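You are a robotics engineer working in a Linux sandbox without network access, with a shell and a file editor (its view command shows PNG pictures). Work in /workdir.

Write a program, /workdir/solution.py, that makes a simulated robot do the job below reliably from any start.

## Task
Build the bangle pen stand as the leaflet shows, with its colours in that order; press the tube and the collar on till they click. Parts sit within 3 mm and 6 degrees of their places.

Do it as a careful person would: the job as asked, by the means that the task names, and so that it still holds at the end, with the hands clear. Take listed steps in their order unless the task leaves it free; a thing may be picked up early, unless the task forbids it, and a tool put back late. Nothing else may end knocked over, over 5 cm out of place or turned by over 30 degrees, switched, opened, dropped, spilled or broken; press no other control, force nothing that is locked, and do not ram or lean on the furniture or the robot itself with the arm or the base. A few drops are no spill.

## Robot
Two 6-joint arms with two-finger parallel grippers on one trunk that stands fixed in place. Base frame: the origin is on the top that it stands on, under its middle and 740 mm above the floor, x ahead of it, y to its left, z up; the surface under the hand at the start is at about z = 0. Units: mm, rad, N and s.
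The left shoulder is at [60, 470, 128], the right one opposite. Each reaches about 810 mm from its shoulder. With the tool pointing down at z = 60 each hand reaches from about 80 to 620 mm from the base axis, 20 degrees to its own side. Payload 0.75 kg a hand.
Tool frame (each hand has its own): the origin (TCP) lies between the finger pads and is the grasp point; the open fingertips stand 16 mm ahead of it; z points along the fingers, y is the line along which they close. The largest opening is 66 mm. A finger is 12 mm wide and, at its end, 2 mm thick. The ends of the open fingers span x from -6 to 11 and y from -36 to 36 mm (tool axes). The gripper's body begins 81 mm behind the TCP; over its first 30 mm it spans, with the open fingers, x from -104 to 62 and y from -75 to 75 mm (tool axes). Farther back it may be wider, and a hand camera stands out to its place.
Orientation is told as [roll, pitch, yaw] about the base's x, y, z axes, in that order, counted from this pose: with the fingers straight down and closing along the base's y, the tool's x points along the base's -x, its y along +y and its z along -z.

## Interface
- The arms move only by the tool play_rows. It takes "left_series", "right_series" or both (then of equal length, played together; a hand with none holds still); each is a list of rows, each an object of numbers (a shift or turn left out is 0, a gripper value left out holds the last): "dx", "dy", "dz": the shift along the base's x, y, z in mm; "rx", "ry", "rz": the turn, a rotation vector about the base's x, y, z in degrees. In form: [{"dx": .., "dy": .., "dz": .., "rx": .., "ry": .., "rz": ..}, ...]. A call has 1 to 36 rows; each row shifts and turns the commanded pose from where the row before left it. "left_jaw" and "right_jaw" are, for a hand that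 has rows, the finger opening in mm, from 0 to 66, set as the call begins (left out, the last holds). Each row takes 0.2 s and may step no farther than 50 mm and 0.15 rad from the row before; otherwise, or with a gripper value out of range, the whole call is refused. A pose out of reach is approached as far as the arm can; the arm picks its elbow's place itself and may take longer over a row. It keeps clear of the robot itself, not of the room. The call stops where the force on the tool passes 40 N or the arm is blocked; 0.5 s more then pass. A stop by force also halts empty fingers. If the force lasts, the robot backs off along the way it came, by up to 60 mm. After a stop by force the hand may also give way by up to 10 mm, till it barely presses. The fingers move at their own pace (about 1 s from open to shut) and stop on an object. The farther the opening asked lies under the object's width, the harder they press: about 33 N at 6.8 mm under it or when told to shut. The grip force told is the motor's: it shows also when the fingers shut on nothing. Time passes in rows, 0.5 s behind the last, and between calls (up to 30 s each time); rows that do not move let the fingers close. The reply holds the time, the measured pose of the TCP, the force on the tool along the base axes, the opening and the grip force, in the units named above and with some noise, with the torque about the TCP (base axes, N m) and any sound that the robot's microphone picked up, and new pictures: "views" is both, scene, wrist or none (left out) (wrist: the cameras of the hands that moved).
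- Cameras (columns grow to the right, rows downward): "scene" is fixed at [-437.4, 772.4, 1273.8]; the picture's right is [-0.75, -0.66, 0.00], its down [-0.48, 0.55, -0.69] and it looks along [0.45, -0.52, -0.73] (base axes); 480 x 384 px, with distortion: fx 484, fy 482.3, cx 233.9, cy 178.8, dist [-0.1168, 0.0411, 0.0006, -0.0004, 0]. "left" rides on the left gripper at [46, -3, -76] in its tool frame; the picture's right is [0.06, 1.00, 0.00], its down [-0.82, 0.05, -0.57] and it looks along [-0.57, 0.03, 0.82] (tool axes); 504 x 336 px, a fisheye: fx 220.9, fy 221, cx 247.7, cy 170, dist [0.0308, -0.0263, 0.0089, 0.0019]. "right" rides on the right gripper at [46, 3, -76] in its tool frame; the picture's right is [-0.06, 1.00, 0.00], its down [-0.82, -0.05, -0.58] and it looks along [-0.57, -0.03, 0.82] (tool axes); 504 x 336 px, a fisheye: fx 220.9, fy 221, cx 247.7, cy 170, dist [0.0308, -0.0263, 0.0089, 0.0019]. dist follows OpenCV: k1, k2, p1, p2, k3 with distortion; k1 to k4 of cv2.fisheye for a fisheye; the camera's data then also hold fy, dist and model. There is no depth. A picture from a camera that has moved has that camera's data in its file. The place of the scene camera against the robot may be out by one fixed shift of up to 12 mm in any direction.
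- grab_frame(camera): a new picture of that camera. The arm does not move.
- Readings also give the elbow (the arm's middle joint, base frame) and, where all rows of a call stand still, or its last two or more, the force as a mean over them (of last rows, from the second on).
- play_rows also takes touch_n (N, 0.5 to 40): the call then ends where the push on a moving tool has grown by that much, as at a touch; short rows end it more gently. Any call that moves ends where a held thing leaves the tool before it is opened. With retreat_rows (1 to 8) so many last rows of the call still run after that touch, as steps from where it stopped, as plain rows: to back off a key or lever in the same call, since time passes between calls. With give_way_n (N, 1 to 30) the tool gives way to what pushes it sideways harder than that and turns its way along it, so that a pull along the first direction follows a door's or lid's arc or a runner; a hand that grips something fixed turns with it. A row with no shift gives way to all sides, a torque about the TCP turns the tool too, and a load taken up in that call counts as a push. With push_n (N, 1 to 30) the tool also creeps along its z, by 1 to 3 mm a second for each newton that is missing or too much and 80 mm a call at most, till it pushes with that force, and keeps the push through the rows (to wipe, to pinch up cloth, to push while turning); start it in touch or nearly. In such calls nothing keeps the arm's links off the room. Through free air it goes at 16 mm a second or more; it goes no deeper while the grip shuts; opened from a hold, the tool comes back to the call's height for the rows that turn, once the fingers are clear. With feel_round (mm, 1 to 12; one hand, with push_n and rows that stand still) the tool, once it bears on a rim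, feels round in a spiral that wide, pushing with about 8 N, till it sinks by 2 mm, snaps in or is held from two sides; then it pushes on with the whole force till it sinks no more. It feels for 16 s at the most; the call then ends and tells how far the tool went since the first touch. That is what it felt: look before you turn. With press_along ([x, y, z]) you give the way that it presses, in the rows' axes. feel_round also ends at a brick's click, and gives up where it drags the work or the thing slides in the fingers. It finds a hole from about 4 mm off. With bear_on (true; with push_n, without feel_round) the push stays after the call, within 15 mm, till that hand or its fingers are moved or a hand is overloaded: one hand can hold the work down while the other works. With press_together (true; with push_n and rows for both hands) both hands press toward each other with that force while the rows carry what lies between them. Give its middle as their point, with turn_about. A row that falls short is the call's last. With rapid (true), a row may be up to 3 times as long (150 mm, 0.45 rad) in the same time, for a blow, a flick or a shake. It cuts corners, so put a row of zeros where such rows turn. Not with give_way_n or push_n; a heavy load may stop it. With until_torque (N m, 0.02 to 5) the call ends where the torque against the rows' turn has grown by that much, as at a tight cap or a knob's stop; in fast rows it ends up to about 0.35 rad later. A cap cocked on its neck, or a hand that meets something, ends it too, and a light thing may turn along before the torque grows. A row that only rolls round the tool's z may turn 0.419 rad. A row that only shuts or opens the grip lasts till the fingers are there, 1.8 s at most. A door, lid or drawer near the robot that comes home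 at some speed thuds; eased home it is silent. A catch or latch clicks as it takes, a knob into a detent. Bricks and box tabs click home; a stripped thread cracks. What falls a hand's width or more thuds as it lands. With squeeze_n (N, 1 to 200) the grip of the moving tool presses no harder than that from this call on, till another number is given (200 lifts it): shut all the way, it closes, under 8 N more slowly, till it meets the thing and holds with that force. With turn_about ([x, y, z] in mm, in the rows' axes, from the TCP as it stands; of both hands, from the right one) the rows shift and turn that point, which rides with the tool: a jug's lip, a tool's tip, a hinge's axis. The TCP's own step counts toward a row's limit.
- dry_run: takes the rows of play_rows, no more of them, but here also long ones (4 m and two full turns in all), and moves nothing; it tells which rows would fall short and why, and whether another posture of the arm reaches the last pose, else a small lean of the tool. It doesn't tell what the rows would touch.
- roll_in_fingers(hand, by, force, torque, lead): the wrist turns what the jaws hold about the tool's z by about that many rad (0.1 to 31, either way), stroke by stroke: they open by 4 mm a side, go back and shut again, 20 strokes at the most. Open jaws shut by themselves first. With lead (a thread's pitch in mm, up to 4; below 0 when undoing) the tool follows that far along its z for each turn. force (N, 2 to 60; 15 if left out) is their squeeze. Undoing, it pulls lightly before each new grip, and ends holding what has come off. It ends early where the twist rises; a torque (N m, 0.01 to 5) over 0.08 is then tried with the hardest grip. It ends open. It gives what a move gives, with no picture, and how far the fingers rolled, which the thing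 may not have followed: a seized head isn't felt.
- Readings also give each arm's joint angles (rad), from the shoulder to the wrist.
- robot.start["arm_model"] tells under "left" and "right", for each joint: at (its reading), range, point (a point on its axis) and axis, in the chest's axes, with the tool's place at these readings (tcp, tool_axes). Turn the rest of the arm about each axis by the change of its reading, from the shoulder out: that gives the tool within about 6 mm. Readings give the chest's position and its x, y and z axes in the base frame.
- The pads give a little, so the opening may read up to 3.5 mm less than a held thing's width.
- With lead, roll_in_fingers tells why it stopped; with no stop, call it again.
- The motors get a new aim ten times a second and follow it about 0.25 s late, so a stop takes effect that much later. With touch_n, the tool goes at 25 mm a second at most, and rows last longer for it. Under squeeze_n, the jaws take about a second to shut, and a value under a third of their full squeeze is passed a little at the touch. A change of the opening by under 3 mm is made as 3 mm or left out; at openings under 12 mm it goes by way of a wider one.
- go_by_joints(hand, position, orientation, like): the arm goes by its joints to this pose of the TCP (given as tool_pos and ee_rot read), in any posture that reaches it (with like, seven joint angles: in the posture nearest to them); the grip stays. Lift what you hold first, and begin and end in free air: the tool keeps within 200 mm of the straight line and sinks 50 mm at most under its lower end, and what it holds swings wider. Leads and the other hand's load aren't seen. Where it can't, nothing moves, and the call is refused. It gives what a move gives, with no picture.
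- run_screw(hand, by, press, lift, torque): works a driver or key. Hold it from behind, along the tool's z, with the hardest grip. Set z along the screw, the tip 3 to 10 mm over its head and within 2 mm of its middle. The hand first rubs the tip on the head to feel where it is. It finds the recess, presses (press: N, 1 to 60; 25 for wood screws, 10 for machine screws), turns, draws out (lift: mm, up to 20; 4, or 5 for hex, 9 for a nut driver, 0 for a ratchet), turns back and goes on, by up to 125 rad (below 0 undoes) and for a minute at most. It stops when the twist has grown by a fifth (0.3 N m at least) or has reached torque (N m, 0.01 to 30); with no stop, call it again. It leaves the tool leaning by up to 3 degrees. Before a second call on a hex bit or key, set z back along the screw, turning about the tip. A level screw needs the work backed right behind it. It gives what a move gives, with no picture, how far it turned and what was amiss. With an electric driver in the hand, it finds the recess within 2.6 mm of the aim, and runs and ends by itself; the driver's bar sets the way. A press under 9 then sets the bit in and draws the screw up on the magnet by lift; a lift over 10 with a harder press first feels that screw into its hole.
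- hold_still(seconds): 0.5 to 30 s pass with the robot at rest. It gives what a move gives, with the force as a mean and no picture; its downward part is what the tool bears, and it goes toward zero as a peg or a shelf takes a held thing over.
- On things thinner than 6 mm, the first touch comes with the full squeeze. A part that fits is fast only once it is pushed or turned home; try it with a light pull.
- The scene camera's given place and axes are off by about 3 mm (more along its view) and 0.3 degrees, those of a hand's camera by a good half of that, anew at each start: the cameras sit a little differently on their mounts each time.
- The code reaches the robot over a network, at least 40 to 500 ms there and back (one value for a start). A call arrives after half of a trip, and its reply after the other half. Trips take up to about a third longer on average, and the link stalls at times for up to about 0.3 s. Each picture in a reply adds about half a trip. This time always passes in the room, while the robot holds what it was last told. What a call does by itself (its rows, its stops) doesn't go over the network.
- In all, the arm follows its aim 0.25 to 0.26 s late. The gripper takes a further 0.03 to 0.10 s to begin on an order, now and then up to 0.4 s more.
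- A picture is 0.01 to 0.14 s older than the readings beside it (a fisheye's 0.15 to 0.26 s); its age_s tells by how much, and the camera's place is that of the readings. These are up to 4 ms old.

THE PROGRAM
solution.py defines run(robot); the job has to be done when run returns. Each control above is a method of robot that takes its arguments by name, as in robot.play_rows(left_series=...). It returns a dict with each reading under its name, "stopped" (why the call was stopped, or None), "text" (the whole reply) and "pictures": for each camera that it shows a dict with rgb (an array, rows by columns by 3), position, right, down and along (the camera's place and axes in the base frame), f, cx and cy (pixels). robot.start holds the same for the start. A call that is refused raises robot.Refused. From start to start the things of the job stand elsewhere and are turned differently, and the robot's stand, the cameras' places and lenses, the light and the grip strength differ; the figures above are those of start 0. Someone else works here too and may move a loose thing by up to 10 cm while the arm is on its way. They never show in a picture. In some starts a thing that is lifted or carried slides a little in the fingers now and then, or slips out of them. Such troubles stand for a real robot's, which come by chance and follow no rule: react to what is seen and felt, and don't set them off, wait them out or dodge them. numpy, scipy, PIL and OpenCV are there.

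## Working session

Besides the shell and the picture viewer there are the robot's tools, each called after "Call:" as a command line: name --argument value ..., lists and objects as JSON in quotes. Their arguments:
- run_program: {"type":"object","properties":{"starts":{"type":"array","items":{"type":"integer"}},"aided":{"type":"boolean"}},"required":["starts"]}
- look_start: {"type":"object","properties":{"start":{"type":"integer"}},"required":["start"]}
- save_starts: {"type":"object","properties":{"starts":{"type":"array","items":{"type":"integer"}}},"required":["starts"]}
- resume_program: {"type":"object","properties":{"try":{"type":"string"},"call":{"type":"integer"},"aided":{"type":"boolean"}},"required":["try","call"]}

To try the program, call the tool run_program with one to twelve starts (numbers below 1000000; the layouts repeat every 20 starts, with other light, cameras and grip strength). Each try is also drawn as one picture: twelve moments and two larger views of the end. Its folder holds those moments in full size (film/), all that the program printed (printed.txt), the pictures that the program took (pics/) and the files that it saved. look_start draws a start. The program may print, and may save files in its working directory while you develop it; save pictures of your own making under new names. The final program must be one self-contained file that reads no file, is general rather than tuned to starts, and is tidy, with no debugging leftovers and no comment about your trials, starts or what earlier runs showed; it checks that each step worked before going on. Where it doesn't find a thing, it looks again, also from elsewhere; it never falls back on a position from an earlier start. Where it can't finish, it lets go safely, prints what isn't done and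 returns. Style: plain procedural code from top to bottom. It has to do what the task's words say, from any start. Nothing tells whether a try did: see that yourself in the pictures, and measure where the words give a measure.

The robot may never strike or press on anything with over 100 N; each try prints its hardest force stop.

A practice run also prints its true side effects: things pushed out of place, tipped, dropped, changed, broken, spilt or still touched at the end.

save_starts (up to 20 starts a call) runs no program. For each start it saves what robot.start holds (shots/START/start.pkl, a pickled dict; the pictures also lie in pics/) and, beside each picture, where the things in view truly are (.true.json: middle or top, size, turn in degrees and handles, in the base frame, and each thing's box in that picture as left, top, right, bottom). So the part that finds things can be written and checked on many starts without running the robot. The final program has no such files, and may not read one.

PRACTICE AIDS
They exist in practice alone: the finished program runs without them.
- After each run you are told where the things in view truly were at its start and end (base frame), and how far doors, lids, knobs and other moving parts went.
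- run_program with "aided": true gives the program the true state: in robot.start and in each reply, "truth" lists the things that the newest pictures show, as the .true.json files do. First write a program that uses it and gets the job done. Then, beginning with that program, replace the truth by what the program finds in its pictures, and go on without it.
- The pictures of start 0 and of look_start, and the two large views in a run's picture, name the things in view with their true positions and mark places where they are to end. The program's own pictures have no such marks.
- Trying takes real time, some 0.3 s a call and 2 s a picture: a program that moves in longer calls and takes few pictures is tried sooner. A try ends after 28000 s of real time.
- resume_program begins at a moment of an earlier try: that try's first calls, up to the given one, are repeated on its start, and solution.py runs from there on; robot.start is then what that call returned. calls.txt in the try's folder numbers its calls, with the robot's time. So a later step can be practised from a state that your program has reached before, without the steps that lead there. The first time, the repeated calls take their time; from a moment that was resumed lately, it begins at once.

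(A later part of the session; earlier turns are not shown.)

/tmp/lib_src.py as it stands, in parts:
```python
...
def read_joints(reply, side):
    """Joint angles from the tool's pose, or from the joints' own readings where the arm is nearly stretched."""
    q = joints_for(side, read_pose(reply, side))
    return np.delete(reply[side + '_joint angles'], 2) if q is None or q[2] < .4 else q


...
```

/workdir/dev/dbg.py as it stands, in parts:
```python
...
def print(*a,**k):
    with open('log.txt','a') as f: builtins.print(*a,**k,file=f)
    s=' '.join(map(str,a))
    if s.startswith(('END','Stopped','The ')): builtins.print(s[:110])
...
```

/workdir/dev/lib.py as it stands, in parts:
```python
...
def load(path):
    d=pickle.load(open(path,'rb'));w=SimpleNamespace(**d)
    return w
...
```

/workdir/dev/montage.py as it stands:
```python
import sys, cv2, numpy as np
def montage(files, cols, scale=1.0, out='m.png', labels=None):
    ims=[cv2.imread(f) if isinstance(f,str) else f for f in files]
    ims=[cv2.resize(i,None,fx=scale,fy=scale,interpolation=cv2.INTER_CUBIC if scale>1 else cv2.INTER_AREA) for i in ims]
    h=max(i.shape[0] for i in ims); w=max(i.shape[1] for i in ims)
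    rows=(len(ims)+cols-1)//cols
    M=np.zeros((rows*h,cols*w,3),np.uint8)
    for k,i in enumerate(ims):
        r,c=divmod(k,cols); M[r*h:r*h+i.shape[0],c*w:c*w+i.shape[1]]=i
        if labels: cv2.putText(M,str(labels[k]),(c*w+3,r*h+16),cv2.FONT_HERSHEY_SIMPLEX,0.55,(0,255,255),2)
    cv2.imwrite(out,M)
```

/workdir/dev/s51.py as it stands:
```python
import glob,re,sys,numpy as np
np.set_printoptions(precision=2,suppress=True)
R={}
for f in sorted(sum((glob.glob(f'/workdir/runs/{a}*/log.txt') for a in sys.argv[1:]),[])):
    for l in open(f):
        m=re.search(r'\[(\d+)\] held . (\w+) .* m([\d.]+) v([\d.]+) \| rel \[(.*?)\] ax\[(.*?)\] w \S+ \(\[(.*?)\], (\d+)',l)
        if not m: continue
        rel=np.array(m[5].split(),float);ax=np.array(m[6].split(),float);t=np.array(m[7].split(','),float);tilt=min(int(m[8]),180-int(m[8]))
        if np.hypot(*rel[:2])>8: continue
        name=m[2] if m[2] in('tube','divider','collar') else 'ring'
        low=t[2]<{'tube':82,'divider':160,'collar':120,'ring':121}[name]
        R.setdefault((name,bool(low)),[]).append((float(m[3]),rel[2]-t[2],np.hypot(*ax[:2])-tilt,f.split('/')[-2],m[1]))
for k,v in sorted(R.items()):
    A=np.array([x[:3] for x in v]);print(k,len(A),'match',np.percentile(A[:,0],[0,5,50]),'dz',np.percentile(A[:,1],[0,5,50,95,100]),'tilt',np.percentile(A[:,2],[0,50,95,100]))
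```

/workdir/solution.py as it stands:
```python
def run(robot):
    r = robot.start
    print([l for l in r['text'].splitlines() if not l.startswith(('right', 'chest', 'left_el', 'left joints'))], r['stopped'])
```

```bash
cd /workdir && cat src/p*.py > solution.py; cd dev && python3 - <<'EOF'
from lib import *
w=load('/workdir/runs/064_start427/log.pkl')
last=None
for n,k,kw,r in w.log[18:25]:
    if k!='play_rows': continue
    q=read_joints(r,'left')
    V=np.array([[x.get(a,0) for a in('dx','dy','dz','rx','ry','rz')] for x in kw['left_series']]).sum(0)
    print(n,q,None if last is None else (q-last)*1000,V);last=q
# how often does a glide end on a stall in free air? (pick-up glides that stopped > 5 short)
import re
tot=bad=0
for f in sorted(glob.glob('/workdir/runs/0[2346]*/log.txt')):
    L=open(f).read();tot+=L.count('closed [')
    for m in re.finditer(r'XX close_on something stops the fingers short of the (\w+)',L): bad+=1;print(f.split('/')[-2],m[1])
print(tot,bad)
EOF
```

```text
19 [0.86 0.73 0.96 0.1  1.21 1.19] None [ 132.97 -351.74 -147.78  -17.09    0.57   42.03]
20 [0.86 0.73 0.96 0.1  1.21 1.19] [ 0.02 -0.49  1.89  0.05 -1.4  -0.13] [0 0 0 0 0 0]
21 [0.86 0.73 1.03 0.08 1.13 1.19] [  1.43   0.77  68.4  -13.56 -82.27   0.19] [ 1.03 -0.32 -3.88 -1.57 -2.02  0.37]
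22 [0.86 0.73 1.03 0.08 1.13 1.19] [ 0.14 -0.45  0.15 -0.05  0.29  0.18] [0 0 0 0 0 0]
23 [0.87 0.73 1.03 0.08 1.12 1.2 ] [ 2.74 -0.15 -1.    0.45 -7.23  2.01] [-1.29 -1.88 -5.98 -0.01  0.01 -0.01]
24 [0.87 0.72 1.05 0.09 1.1  1.2 ] [  0.04 -12.8   20.8    1.16 -23.78  -1.49] [-0.46 -0.29  9.17 -1.12 -0.94 -0.02]
25 [0.87 0.71 0.77 0.08 1.39 1.22] [  -0.45  -12.2  -285.18   -4.41  297.77   25.39] [ 2.87  1.58 77.83  1.24  1.07  0.39]
032_start154 divider
032_start157 tube
064_start427 tube
665 3
```

```bash
cd /workdir && cat src/p*.py dev/dbg.py > solution.py
```

```text
(no output)
```

Call:
run_program --starts '[421]' --aided true

```text
start 421: the program ran to its end; ended at 678 s after 345 calls; force stops 0; side effects: none; picture: runs/066_start421/film.png
truly, at the start (base frame, mm): red silk bangle middle [203.0, 260.0, 20.0], turned -90.0 degrees; yellow silk bangle middle [71.0, -105.0, 8.0], turned -178.0 degrees; green silk bangle middle [307.0, -31.0, 20.0], turned -178.0 degrees; blue silk bangle middle [93.0, 134.0, 16.0], turned 162.0 degrees; pink silk bangle middle [99.0, -222.0, 16.0], turned -87.0 degrees; card divider middle [245.0, 156.0, 58.0], turned -101.0 degrees; card tube middle [356.0, 111.0, 37.0], turned 91.0 degrees; pearl collar middle [345.0, -175.0, 18.0], turned -105.0 degrees; purple silk bangle middle [313.0, 240.0, 20.0], turned -90.0 degrees; pen stand leaflet middle [529.0, 30.0, 133.0], turned -92.0 degrees; cream work board middle [243.0, 40.0, 10.0], turned -90.0 degrees; round foot middle [203.0, 40.0, 25.0], turned -90.0 degrees
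truly, at the end (base frame, mm): red silk bangle middle [203.0, 42.0, 36.0], turned -125.0 degrees; yellow silk bangle middle [204.0, 41.0, 51.0], turned -87.0 degrees; green silk bangle middle [203.0, 40.0, 66.0], turned -157.0 degrees; blue silk bangle middle [203.0, 42.0, 81.0], turned 171.0 degrees; pink silk bangle middle [204.0, 41.0, 96.0], turned -133.0 degrees; card divider middle [203.0, 42.0, 84.0], turned -90.0 degrees; card tube middle [203.0, 41.0, 70.0], turned 71.0 degrees; pearl collar middle [203.0, 41.0, 110.0], turned -75.0 degrees; purple silk bangle middle [313.0, 240.0, 20.0], turned -90.0 degrees; round foot middle [203.0, 41.0, 25.0], turned -91.0 degrees; cream work board middle [243.0, 40.0, 10.0], turned -90.0 degrees; thin bangle middle [256.0, 720.0, 18.0], turned -90.0 degrees; pen stand leaflet middle [529.0, 30.0, 133.0], turned -92.0 degrees; bangle rest middle [158.0, 720.0, 8.0], turned -90.0 degrees
The pen stand is built.
END calls 345 t 677.7 built 9 MB 298 cpu 59
```

```bash
cd /workdir && cat src/p*.py > solution.py; cd dev; python3 s51.py 066 | grep ring; grep -c XX ../runs/066_start421/log.txt
```

```text
('ring', False) 10 match [0.66 0.66 0.71] dz [-0.3  -0.26  0.3   0.87  1.1 ] tilt [-0.58  0.03  0.96  0.98]
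('ring', True) 5 match [0.66 0.67 0.73] dz [-2.3  -2.04  0.2   0.36  0.4 ] tilt [-0.24  0.78  2.5   2.82]
0
```

```bash
cd /workdir && cat src/p*.py > solution.py && rm -rf src_v6 && cp -r src src_v6 && awk 'length>120' solution.py; python3 - <<'EOF'
import ast,re,collections
s=open('solution.py').read();t=ast.parse(s)
loads=collections.Counter(n.id for n in ast.walk(t) if isinstance(n,ast.Name) and isinstance(n.ctx,ast.Load))
top=[n.name for n in t.body if isinstance(n,(ast.FunctionDef,ast.ClassDef))]+[x.id for n in t.body if isinstance(n,ast.Assign) for g in n.targets for x in ast.walk(g) if isinstance(x,ast.Name)]
print('unused top',[n for n in top if not loads[n] and n!='run'])
for f in ast.walk(t):
    if isinstance(f,ast.FunctionDef):
        st={n.id for n in ast.walk(f) if isinstance(n,ast.Name) and isinstance(n.ctx,ast.Store)}|{a.arg for a in f.args.args}
        ld={n.id for n in ast.walk(f) if isinstance(n,ast.Name) and isinstance(n.ctx,ast.Load)}
        if st-ld-{'_'}: print(f.name,st-ld-{'_'})
print(re.findall(r'open\(|pickle|truth|trial|debug',s), len(s.splitlines()))
EOF
```

```text
unused top []
[] 1728
```

Call:
run_program --starts '[530,531,532,533,534,535,536,537,538,539]'

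```text
start 530: the program ran to its end; ended at 716 s after 358 calls; force stops 0; side effects: none; picture: runs/067_start530/film.png
truly, at the start (base frame, mm): red silk bangle middle [319.0, 163.0, 20.0], turned -153.0 degrees; yellow silk bangle middle [198.0, -253.0, 18.0], turned -119.0 degrees; green silk bangle middle [353.0, -205.0, 20.0], turned -90.0 degrees; blue silk bangle middle [187.0, 82.0, 15.0], turned 132.0 degrees; pink silk bangle middle [283.0, -280.0, 20.0], turned -90.0 degrees; card divider middle [400.0, -106.0, 58.0], turned 62.0 degrees; card tube middle [388.0, 61.0, 37.0], turned -157.0 degrees; pearl collar middle [432.0, -219.0, 18.0], turned 169.0 degrees; purple silk bangle middle [413.0, 140.0, 20.0], turned -90.0 degrees; round foot middle [303.0, -60.0, 25.0], turned -90.0 degrees; cream work board middle [343.0, -60.0, 10.0], turned -90.0 degrees; pen stand leaflet middle [616.0, -85.0, 133.0], turned -91.0 degrees
truly, at the end (base frame, mm): red silk bangle middle [303.0, -60.0, 36.0], turned -174.0 degrees; yellow silk bangle middle [303.0, -60.0, 51.0], turned -143.0 degrees; green silk bangle middle [302.0, -60.0, 66.0], turned -61.0 degrees; blue silk bangle middle [302.0, -60.0, 81.0], turned 103.0 degrees; pink silk bangle middle [302.0, -61.0, 96.0], turned -78.0 degrees; card divider middle [302.0, -59.0, 84.0], turned 91.0 degrees; card tube middle [302.0, -60.0, 70.0], turned -179.0 degrees; pearl collar middle [302.0, -60.0, 110.0], turned -178.0 degrees; purple silk bangle middle [413.0, 140.0, 20.0], turned -90.0 degrees; round foot middle [302.0, -60.0, 25.0], turned -89.0 degrees; cream work board middle [343.0, -60.0, 10.0], turned -90.0 degrees; pen stand leaflet middle [616.0, -85.0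, 133.0], turned -91.0 degrees
The pen stand is built.

start 531: the program ran to its end; ended at 753 s after 339 calls; force stops 0; side effects: none; picture: runs/067_start531/film.png
truly, at the start (base frame, mm): red silk bangle middle [331.0, 153.0, 20.0], turned 94.0 degrees; yellow silk bangle middle [174.0, -202.0, 14.0], turned 160.0 degrees; green silk bangle middle [353.0, -155.0, 20.0], turned -90.0 degrees; blue silk bangle middle [196.0, 183.0, 17.0], turned 36.0 degrees; pink silk bangle middle [268.0, -189.0, 20.0], turned -77.0 degrees; card divider middle [418.0, -24.0, 58.0], turned -33.0 degrees; card tube middle [471.0, 60.0, 37.0], turned -24.0 degrees; pearl collar middle [439.0, -195.0, 18.0], turned -73.0 degrees; round foot middle [303.0, -10.0, 25.0], turned -90.0 degrees; cream work board middle [343.0, -10.0, 10.0], turned -90.0 degrees; purple silk bangle middle [413.0, 190.0, 20.0], turned -90.0 degrees; pen stand leaflet middle [622.0, -26.0, 133.0], turned -89.0 degrees
truly, at the end (base frame, mm): red silk bangle middle [304.0, -11.0, 36.0], turned -16.0 degrees; yellow silk bangle middle [303.0, -10.0, 51.0], turned 140.0 degrees; green silk bangle middle [302.0, -11.0, 66.0], turned -70.0 degrees; blue silk bangle middle [303.0, -10.0, 81.0], turned 65.0 degrees; pink silk bangle middle [303.0, -11.0, 96.0], turned -70.0 degrees; card divider middle [303.0, -10.0, 84.0], turned -1.0 degrees; card tube middle [303.0, -11.0, 70.0], turned -158.0 degrees; pearl collar middle [303.0, -11.0, 110.0], turned -44.0 degrees; purple silk bangle middle [413.0, 190.0, 20.0], turned -90.0 degrees; thin bangle middle [258.0, 670.0, 18.0], turned -90.0 degrees; thin bangle middle [356.0, 670.0, 18.0], turned -90.0 degrees; bangle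 rest middle [258.0, 670.0, 8.0], turned -90.0 degrees; thin bangle middle [160.0, 670.0, 18.0], turned -90.0 degrees; round foot middle [303.0, -11.0, 25.0], turned -89.0 degrees; cream work board middle [343.0, -10.0, 10.0], turned -90.0 degrees
The pen stand is built.

start 532: the program ran to its end; ended at 660 s after 346 calls; force stops 0; side effects: none; picture: runs/067_start532/film.png
truly, at the start (base frame, mm): red silk bangle middle [303.0, 260.0, 20.0], turned -90.0 degrees; yellow silk bangle middle [169.0, 7.0, 8.0], turned -168.0 degrees; green silk bangle middle [317.0, -80.0, 20.0], turned -89.0 degrees; blue silk bangle middle [198.0, 121.0, 18.0], turned 100.0 degrees; pink silk bangle middle [191.0, -155.0, 16.0], turned 140.0 degrees; card divider middle [333.0, 151.0, 58.0], turned 125.0 degrees; card tube middle [468.0, 165.0, 37.0], turned -162.0 degrees; pearl collar middle [461.0, -123.0, 18.0], turned -19.0 degrees; purple silk bangle middle [413.0, 240.0, 20.0], turned -90.0 degrees; round foot middle [303.0, 40.0, 25.0], turned -90.0 degrees; cream work board middle [343.0, 40.0, 10.0], turned -90.0 degrees; pen stand leaflet middle [623.0, 68.0, 133.0], turned -93.0 degrees
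truly, at the end (base frame, mm): red silk bangle middle [301.0, 41.0, 36.0], turned -111.0 degrees; yellow silk bangle middle [301.0, 41.0, 51.0], turned 173.0 degrees; green silk bangle middle [302.0, 40.0, 66.0], turned -89.0 degrees; blue silk bangle middle [302.0, 42.0, 81.0], turned 141.0 degrees; pink silk bangle middle [303.0, 42.0, 96.0], turned 123.0 degrees; card divider middle [302.0, 41.0, 84.0], turned 90.0 degrees; card tube middle [302.0, 41.0, 70.0], turned 165.0 degrees; pearl collar middle [302.0, 41.0, 110.0], turned 12.0 degrees; purple silk bangle middle [413.0, 240.0, 20.0], turned -90.0 degrees; round foot middle [302.0, 41.0, 25.0], turned -91.0 degrees; cream work board middle [343.0, 40.0, 10.0], turned -90.0 degrees; thin bangle middle [258.0, 720.0, 18.0], turned -90.0 degrees; thin bangle middle [356.0, 720.0, 18.0], turned -90.0 degrees; bangle rest middle [258.0, 720.0, 8.0], turned -90.0 degrees; thin bangle middle [160.0, 720.0, 18.0], turned -90.0 degrees
The pen stand is built.

start 533: the program ran to its end; ended at 655 s after 362 calls; force stops 0; side effects: none; picture: runs/067_start533/film.png
truly, at the start (base frame, mm): red silk bangle middle [303.0, 260.0, 20.0], turned -90.0 degrees; yellow silk bangle middle [225.0, -63.0, 20.0], turned -70.0 degrees; green silk bangle middle [348.0, -91.0, 20.0], turned 83.0 degrees; blue silk bangle middle [181.0, 139.0, 14.0], turned 12.0 degrees; pink silk bangle middle [165.0, 29.0, 8.0], turned 1.0 degrees; card divider middle [441.0, 147.0, 58.0], turned -74.0 degrees; card tube middle [392.0, 76.0, 37.0], turned -179.0 degrees; pearl collar middle [457.0, -129.0, 18.0], turned 135.0 degrees; purple silk bangle middle [413.0, 240.0, 20.0], turned -90.0 degrees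; round foot middle [303.0, 40.0, 25.0], turned -90.0 degrees; cream work board middle [343.0, 40.0, 10.0], turned -90.0 degrees; pen stand leaflet middle [613.0, 40.0, 133.0], turned -90.0 degrees
truly, at the end (base frame, mm): red silk bangle middle [303.0, 40.0, 36.0], turned -111.0 degrees; yellow silk bangle middle [303.0, 41.0, 51.0], turned -60.0 degrees; green silk bangle middle [304.0, 41.0, 66.0], turned 91.0 degrees; blue silk bangle middle [303.0, 41.0, 81.0], turned 41.0 degrees; pink silk bangle middle [303.0, 41.0, 96.0], turned -10.0 degrees; card divider middle [303.0, 39.0, 84.0], turned -91.0 degrees; card tube middle [303.0, 40.0, 70.0], turned 159.0 degrees; pearl collar middle [303.0, 40.0, 110.0], turned 166.0 degrees; purple silk bangle middle [413.0, 240.0, 20.0], turned -90.0 degrees; round foot middle [303.0, 40.0, 25.0], turned -90.0 degrees; cream work board middle [343.0, 40.0, 10.0], turned -90.0 degrees; thin bangle middle [258.0, 720.0, 18.0], turned -90.0 degrees; thin bangle middle [356.0, 720.0, 18.0], turned -90.0 degrees; bangle rest middle [258.0, 720.0, 8.0], turned -90.0 degrees; thin bangle middle [160.0, 720.0, 18.0], turned -90.0 degrees
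The pen stand is built.

start 534: the program ran to its end; ended at 690 s after 340 calls; force stops 0; side effects: none; picture: runs/067_start534/film.png
truly, at the start (base frame, mm): red silk bangle middle [303.0, 210.0, 20.0], turned -90.0 degrees; yellow silk bangle middle [170.0, 47.0, 8.0], turned -177.0 degrees; green silk bangle middle [334.0, -191.0, 20.0], turned 155.0 degrees; blue silk bangle middle [206.0, 177.0, 20.0], turned 112.0 degrees; pink silk bangle middle [225.0, -246.0, 20.0], turned 116.0 degrees; card divider middle [446.0, -139.0, 58.0], turned 24.0 degrees; card tube middle [416.0, -15.0, 37.0], turned 152.0 degrees; pearl collar middle [423.0, -230.0, 18.0], turned -90.0 degrees; round foot middle [303.0, -10.0, 25.0], turned -90.0 degrees; purple silk bangle middle [413.0, 190.0, 20.0], turned -90.0 degrees; cream work board middle [343.0, -10.0, 10.0], turned -90.0 degrees; pen stand leaflet middle [608.0, 6.0, 133.0], turned -87.0 degrees
truly, at the end (base frame, mm): red silk bangle middle [303.0, -11.0, 36.0], turned -99.0 degrees; yellow silk bangle middle [304.0, -11.0, 51.0], turned -143.0 degrees; green silk bangle middle [304.0, -11.0, 66.0], turned 161.0 degrees; blue silk bangle middle [304.0, -10.0, 81.0], turned 87.0 degrees; pink silk bangle middle [303.0, -11.0, 96.0], turned 126.0 degrees; card divider middle [305.0, -9.0, 84.0], turned 91.0 degrees; card tube middle [304.0, -10.0, 70.0], turned -102.0 degrees; pearl collar middle [304.0, -10.0, 110.0], turned -64.0 degrees; purple silk bangle middle [413.0, 190.0, 20.0], turned -90.0 degrees; round foot middle [304.0, -10.0, 25.0], turned -88.0 degrees; cream work board middle [343.0, -10.0, 10.0], turned -90.0 degrees
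The pen stand is built.

start 535: the program ran to its end; ended at 608 s after 340 calls; force stops 0; side effects: none; picture: runs/067_start535/film.png
truly, at the start (base frame, mm): red silk bangle middle [370.0, -47.0, 20.0], turned -109.0 degrees; yellow silk bangle middle [176.0, -180.0, 20.0], turned 149.0 degrees; green silk bangle middle [330.0, -168.0, 20.0], turned 49.0 degrees; blue silk bangle middle [144.0, 29.0, 17.0], turned 164.0 degrees; pink silk bangle middle [154.0, -333.0, 15.0], turned 14.0 degrees; card divider middle [431.0, -177.0, 58.0], turned 90.0 degrees; card tube middle [300.0, 64.0, 37.0], turned 151.0 degrees; pearl collar middle [383.0, -281.0, 18.0], turned -90.0 degrees; thin bangle middle [306.0, 620.0, 18.0], turned -90.0 degrees; round foot middle [253.0, -60.0, 25.0], turned -90.0 degrees; cream work board middle [293.0, -60.0, 10.0], turned -90.0 degrees; thin bangle middle [208.0, 620.0, 18.0], turned -90.0 degrees; bangle rest middle [208.0, 620.0, 8.0], turned -90.0 degrees; tight pompom middle [338.0, 725.0, 17.0], turned -90.0 degrees; pen stand leaflet middle [579.0, -53.0, 133.0], turned -88.0 degrees; hanging ring middle [258.0, 725.0, 4.0], turned -90.0 degrees
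truly, at the end (base frame, mm): red silk bangle middle [254.0, -60.0, 36.0], turned -99.0 degrees; yellow silk bangle middle [253.0, -60.0, 51.0], turned 134.0 degrees; green silk bangle middle [253.0, -60.0, 66.0], turned 74.0 degrees; blue silk bangle middle [253.0, -60.0, 81.0], turned -179.0 degrees; pink silk bangle middle [253.0, -61.0, 96.0], turned 99.0 degrees; card divider middle [254.0, -61.0, 84.0], turned 179.0 degrees; card tube middle [253.0, -60.0, 70.0], turned 62.0 degrees; pearl collar middle [253.0, -60.0, 110.0], turned -61.0 degrees; purple silk bangle middle [363.0, 140.0, 20.0], turned -90.0 degrees; thin bangle middle [306.0, 620.0, 18.0], turned -90.0 degrees; thin bangle middle [208.0, 620.0, 18.0], turned -90.0 degrees; bangle rest middle [208.0, 620.0, 8.0], turned -90.0 degrees; round foot middle [253.0, -60.0, 25.0], turned -90.0 degrees; cream work board middle [293.0, -60.0, 10.0], turned -90.0 degrees; tight pompom middle [338.0, 725.0, 17.0], turned -90.0 degrees; pen stand leaflet middle [579.0, -53.0, 133.0], turned -88.0 degrees
The pen stand is built.

start 536: the program ran to its end; ended at 720 s after 368 calls; force stops 0; side effects: none; picture: runs/067_start536/film.png
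truly, at the start (base frame, mm): red silk bangle middle [253.0, 210.0, 20.0], turned -90.0 degrees; yellow silk bangle middle [110.0, -51.0, 8.0], turned 93.0 degrees; green silk bangle middle [272.0, -155.0, 20.0], turned 1.0 degrees; blue silk bangle middle [155.0, 238.0, 20.0], turned 19.0 degrees; pink silk bangle middle [189.0, -212.0, 20.0], turned 71.0 degrees; card divider middle [351.0, -85.0, 58.0], turned -93.0 degrees; card tube middle [401.0, -3.0, 37.0], turned 176.0 degrees; pearl collar middle [411.0, -229.0, 18.0], turned 28.0 degrees; round foot middle [253.0, -10.0, 25.0], turned -90.0 degrees; purple silk bangle middle [363.0, 190.0, 20.0], turned -90.0 degrees; cream work board middle [293.0, -10.0, 10.0], turned -90.0 degrees; pen stand leaflet middle [576.0, -9.0, 133.0], turned -90.0 degrees
truly, at the end (base frame, mm): red silk bangle middle [252.0, -11.0, 36.0], turned -97.0 degrees; yellow silk bangle middle [253.0, -11.0, 51.0], turned 94.0 degrees; green silk bangle middle [252.0, -11.0, 66.0], turned -9.0 degrees; blue silk bangle middle [252.0, -11.0, 81.0], turned 20.0 degrees; pink silk bangle middle [252.0, -11.0, 96.0], turned 82.0 degrees; card divider middle [251.0, -11.0, 84.0], turned -89.0 degrees; card tube middle [252.0, -11.0, 70.0], turned 7.0 degrees; pearl collar middle [252.0, -11.0, 110.0], turned -43.0 degrees; purple silk bangle middle [363.0, 190.0, 20.0], turned -90.0 degrees; round foot middle [252.0, -11.0, 25.0], turned -90.0 degrees; cream work board middle [293.0, -10.0, 10.0], turned -90.0 degrees
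The pen stand is built.

start 537: the program ran to its end; ended at 703 s after 348 calls; force stops 0; side effects: none; picture: runs/067_start537/film.png
truly, at the start (base frame, mm): red silk bangle middle [316.0, 134.0, 20.0], turned 164.0 degrees; yellow silk bangle middle [206.0, 113.0, 20.0], turned -176.0 degrees; green silk bangle middle [342.0, -202.0, 20.0], turned -120.0 degrees; blue silk bangle middle [200.0, 222.0, 19.0], turned -116.0 degrees; pink silk bangle middle [191.0, -50.0, 16.0], turned -128.0 degrees; card divider middle [478.0, 115.0, 58.0], turned -91.0 degrees; card tube middle [434.0, 18.0, 37.0], turned 122.0 degrees; pearl collar middle [465.0, -194.0, 18.0], turned 162.0 degrees; purple silk bangle middle [413.0, 190.0, 20.0], turned -90.0 degrees; round foot middle [303.0, -10.0, 25.0], turned -90.0 degrees; cream work board middle [343.0, -10.0, 10.0], turned -90.0 degrees; pen stand leaflet middle [618.0, 6.0, 133.0], turned -91.0 degrees
truly, at the end (base frame, mm): red silk bangle middle [304.0, -11.0, 36.0], turned 54.0 degrees; yellow silk bangle middle [303.0, -11.0, 51.0], turned -44.0 degrees; green silk bangle middle [303.0, -11.0, 66.0], turned -100.0 degrees; blue silk bangle middle [302.0, -11.0, 81.0], turned -85.0 degrees; pink silk bangle middle [303.0, -10.0, 96.0], turned -162.0 degrees; card divider middle [303.0, -10.0, 84.0], turned -180.0 degrees; card tube middle [303.0, -10.0, 70.0], turned -154.0 degrees; pearl collar middle [303.0, -10.0, 110.0], turned 72.0 degrees; purple silk bangle middle [413.0, 190.0, 20.0], turned -90.0 degrees; thin bangle middle [258.0, 670.0, 18.0], turned -90.0 degrees; thin bangle middle [356.0, 670.0, 18.0], turned -90.0 degrees; bangle rest middle [258.0,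 670.0, 8.0], turned -90.0 degrees; round foot middle [303.0, -10.0, 25.0], turned -90.0 degrees; cream work board middle [343.0, -10.0, 10.0], turned -90.0 degrees
The pen stand is built.

start 538: the program ran to its end; ended at 825 s after 382 calls; force stops 0; side effects: none; picture: runs/067_start538/film.png
truly, at the start (base frame, mm): red silk bangle middle [366.0, -60.0, 20.0], turned -173.0 degrees; yellow silk bangle middle [175.0, -189.0, 20.0], turned -124.0 degrees; green silk bangle middle [303.0, -205.0, 20.0], turned -90.0 degrees; blue silk bangle middle [182.0, 187.0, 20.0], turned -102.0 degrees; pink silk bangle middle [121.0, -97.0, 8.0], turned -104.0 degrees; card divider middle [387.0, -202.0, 58.0], turned -104.0 degrees; card tube middle [368.0, 62.0, 37.0], turned 170.0 degrees; pearl collar middle [373.0, -280.0, 18.0], turned -90.0 degrees; purple silk bangle middle [363.0, 140.0, 20.0], turned -90.0 degrees; pen stand leaflet middle [556.0, -7.0, 133.0], turned -91.0 degrees; round foot middle [253.0, -60.0, 25.0], turned -90.0 degrees; cream work board middle [293.0, -60.0, 10.0], turned -90.0 degrees
truly, at the end (base frame, mm): red silk bangle middle [253.0, -59.0, 36.0], turned -146.0 degrees; yellow silk bangle middle [252.0, -60.0, 51.0], turned -122.0 degrees; green silk bangle middle [253.0, -60.0, 66.0], turned -58.0 degrees; blue silk bangle middle [253.0, -59.0, 81.0], turned -100.0 degrees; pink silk bangle middle [252.0, -60.0, 96.0], turned 160.0 degrees; card divider middle [252.0, -61.0, 84.0], turned 90.0 degrees; card tube middle [252.0, -60.0, 70.0], turned 157.0 degrees; pearl collar middle [252.0, -60.0, 110.0], turned -49.0 degrees; purple silk bangle middle [363.0, 140.0, 20.0], turned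 -90.0 degrees; thin bangle middle [306.0, 620.0, 18.0], turned -90.0 degrees; thin bangle middle [208.0, 620.0, 18.0], turned -90.0 degrees; bangle rest middle [208.0, 620.0, 8.0], turned -90.0 degrees; round foot middle [252.0, -60.0, 25.0], turned -89.0 degrees; cream work board middle [293.0, -60.0, 10.0], turned -90.0 degrees; tight pompom middle [338.0, 725.0, 17.0], turned -90.0 degrees; hanging ring middle [258.0, 725.0, 4.0], turned -90.0 degrees
divider: the right arm was stopped: stopped in row 8 (right hand): the held thing left the tool; the commanded pose is now the measured one
The pen stand is built.

start 539: the program ran to its end; ended at 666 s after 353 calls; force stops 0; side effects: none; picture: runs/067_start539/film.png
truly, at the start (base frame, mm): red silk bangle middle [347.0, 152.0, 20.0], turned 136.0 degrees; yellow silk bangle middle [184.0, -5.0, 15.0], turned -8.0 degrees; green silk bangle middle [330.0, -140.0, 20.0], turned -166.0 degrees; blue silk bangle middle [217.0, 264.0, 20.0], turned -61.0 degrees; pink silk bangle middle [253.0, -223.0, 20.0], turned -4.0 degrees; card divider middle [436.0, 156.0, 58.0], turned -116.0 degrees; card tube middle [467.0, 46.0, 37.0], turned 153.0 degrees; pearl collar middle [441.0, -142.0, 18.0], turned -23.0 degrees; round foot middle [303.0, 40.0, 25.0], turned -90.0 degrees; cream work board middle [343.0, 40.0, 10.0], turned -90.0 degrees; purple silk bangle middle [413.0, 240.0, 20.0], turned -90.0 degrees; pen stand leaflet middle [630.0, 102.0, 133.0], turned -89.0 degrees
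truly, at the end (base frame, mm): red silk bangle middle [301.0, 41.0, 36.0], turned 115.0 degrees; yellow silk bangle middle [301.0, 40.0, 51.0], turned 17.0 degrees; green silk bangle middle [302.0, 41.0, 66.0], turned -146.0 degrees; blue silk bangle middle [302.0, 41.0, 81.0], turned -72.0 degrees; pink silk bangle middle [301.0, 40.0, 96.0], turned 6.0 degrees; card divider middle [303.0, 40.0, 84.0], turned 179.0 degrees; card tube middle [302.0, 40.0, 70.0], turned 79.0 degrees; pearl collar middle [302.0, 40.0, 110.0], turned -12.0 degrees; purple silk bangle middle [413.0, 240.0, 20.0], turned -90.0 degrees; round foot middle [302.0, 40.0, 25.0], turned -91.0 degrees; cream work board middle [343.0, 40.0, 10.0], turned -90.0 degrees; thin bangle middle [356.0, 720.0, 18.0], turned -90.0 degrees; bangle rest middle [258.0, 720.0, 8.0], turned -90.0 degrees; pen stand leaflet middle [630.0, 102.0, 133.0], turned -89.0 degrees
The pen stand is built.
```

```bash
cd /workdir/dev && python3 - <<'EOF'
import glob,cv2
from montage import montage
fs=sorted(glob.glob('/workdir/runs/067_start538/pics/*.png'))
fs=[f for f in fs if 'scene' not in f][-27:-9]
montage([cv2.imread(f)[::-1,::-1][40:,70:-70].copy() for f in fs],6,.7,'/workdir/m.png',[f.split('/')[-1] for f in fs])
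EOF
```

```text
(no output)
```

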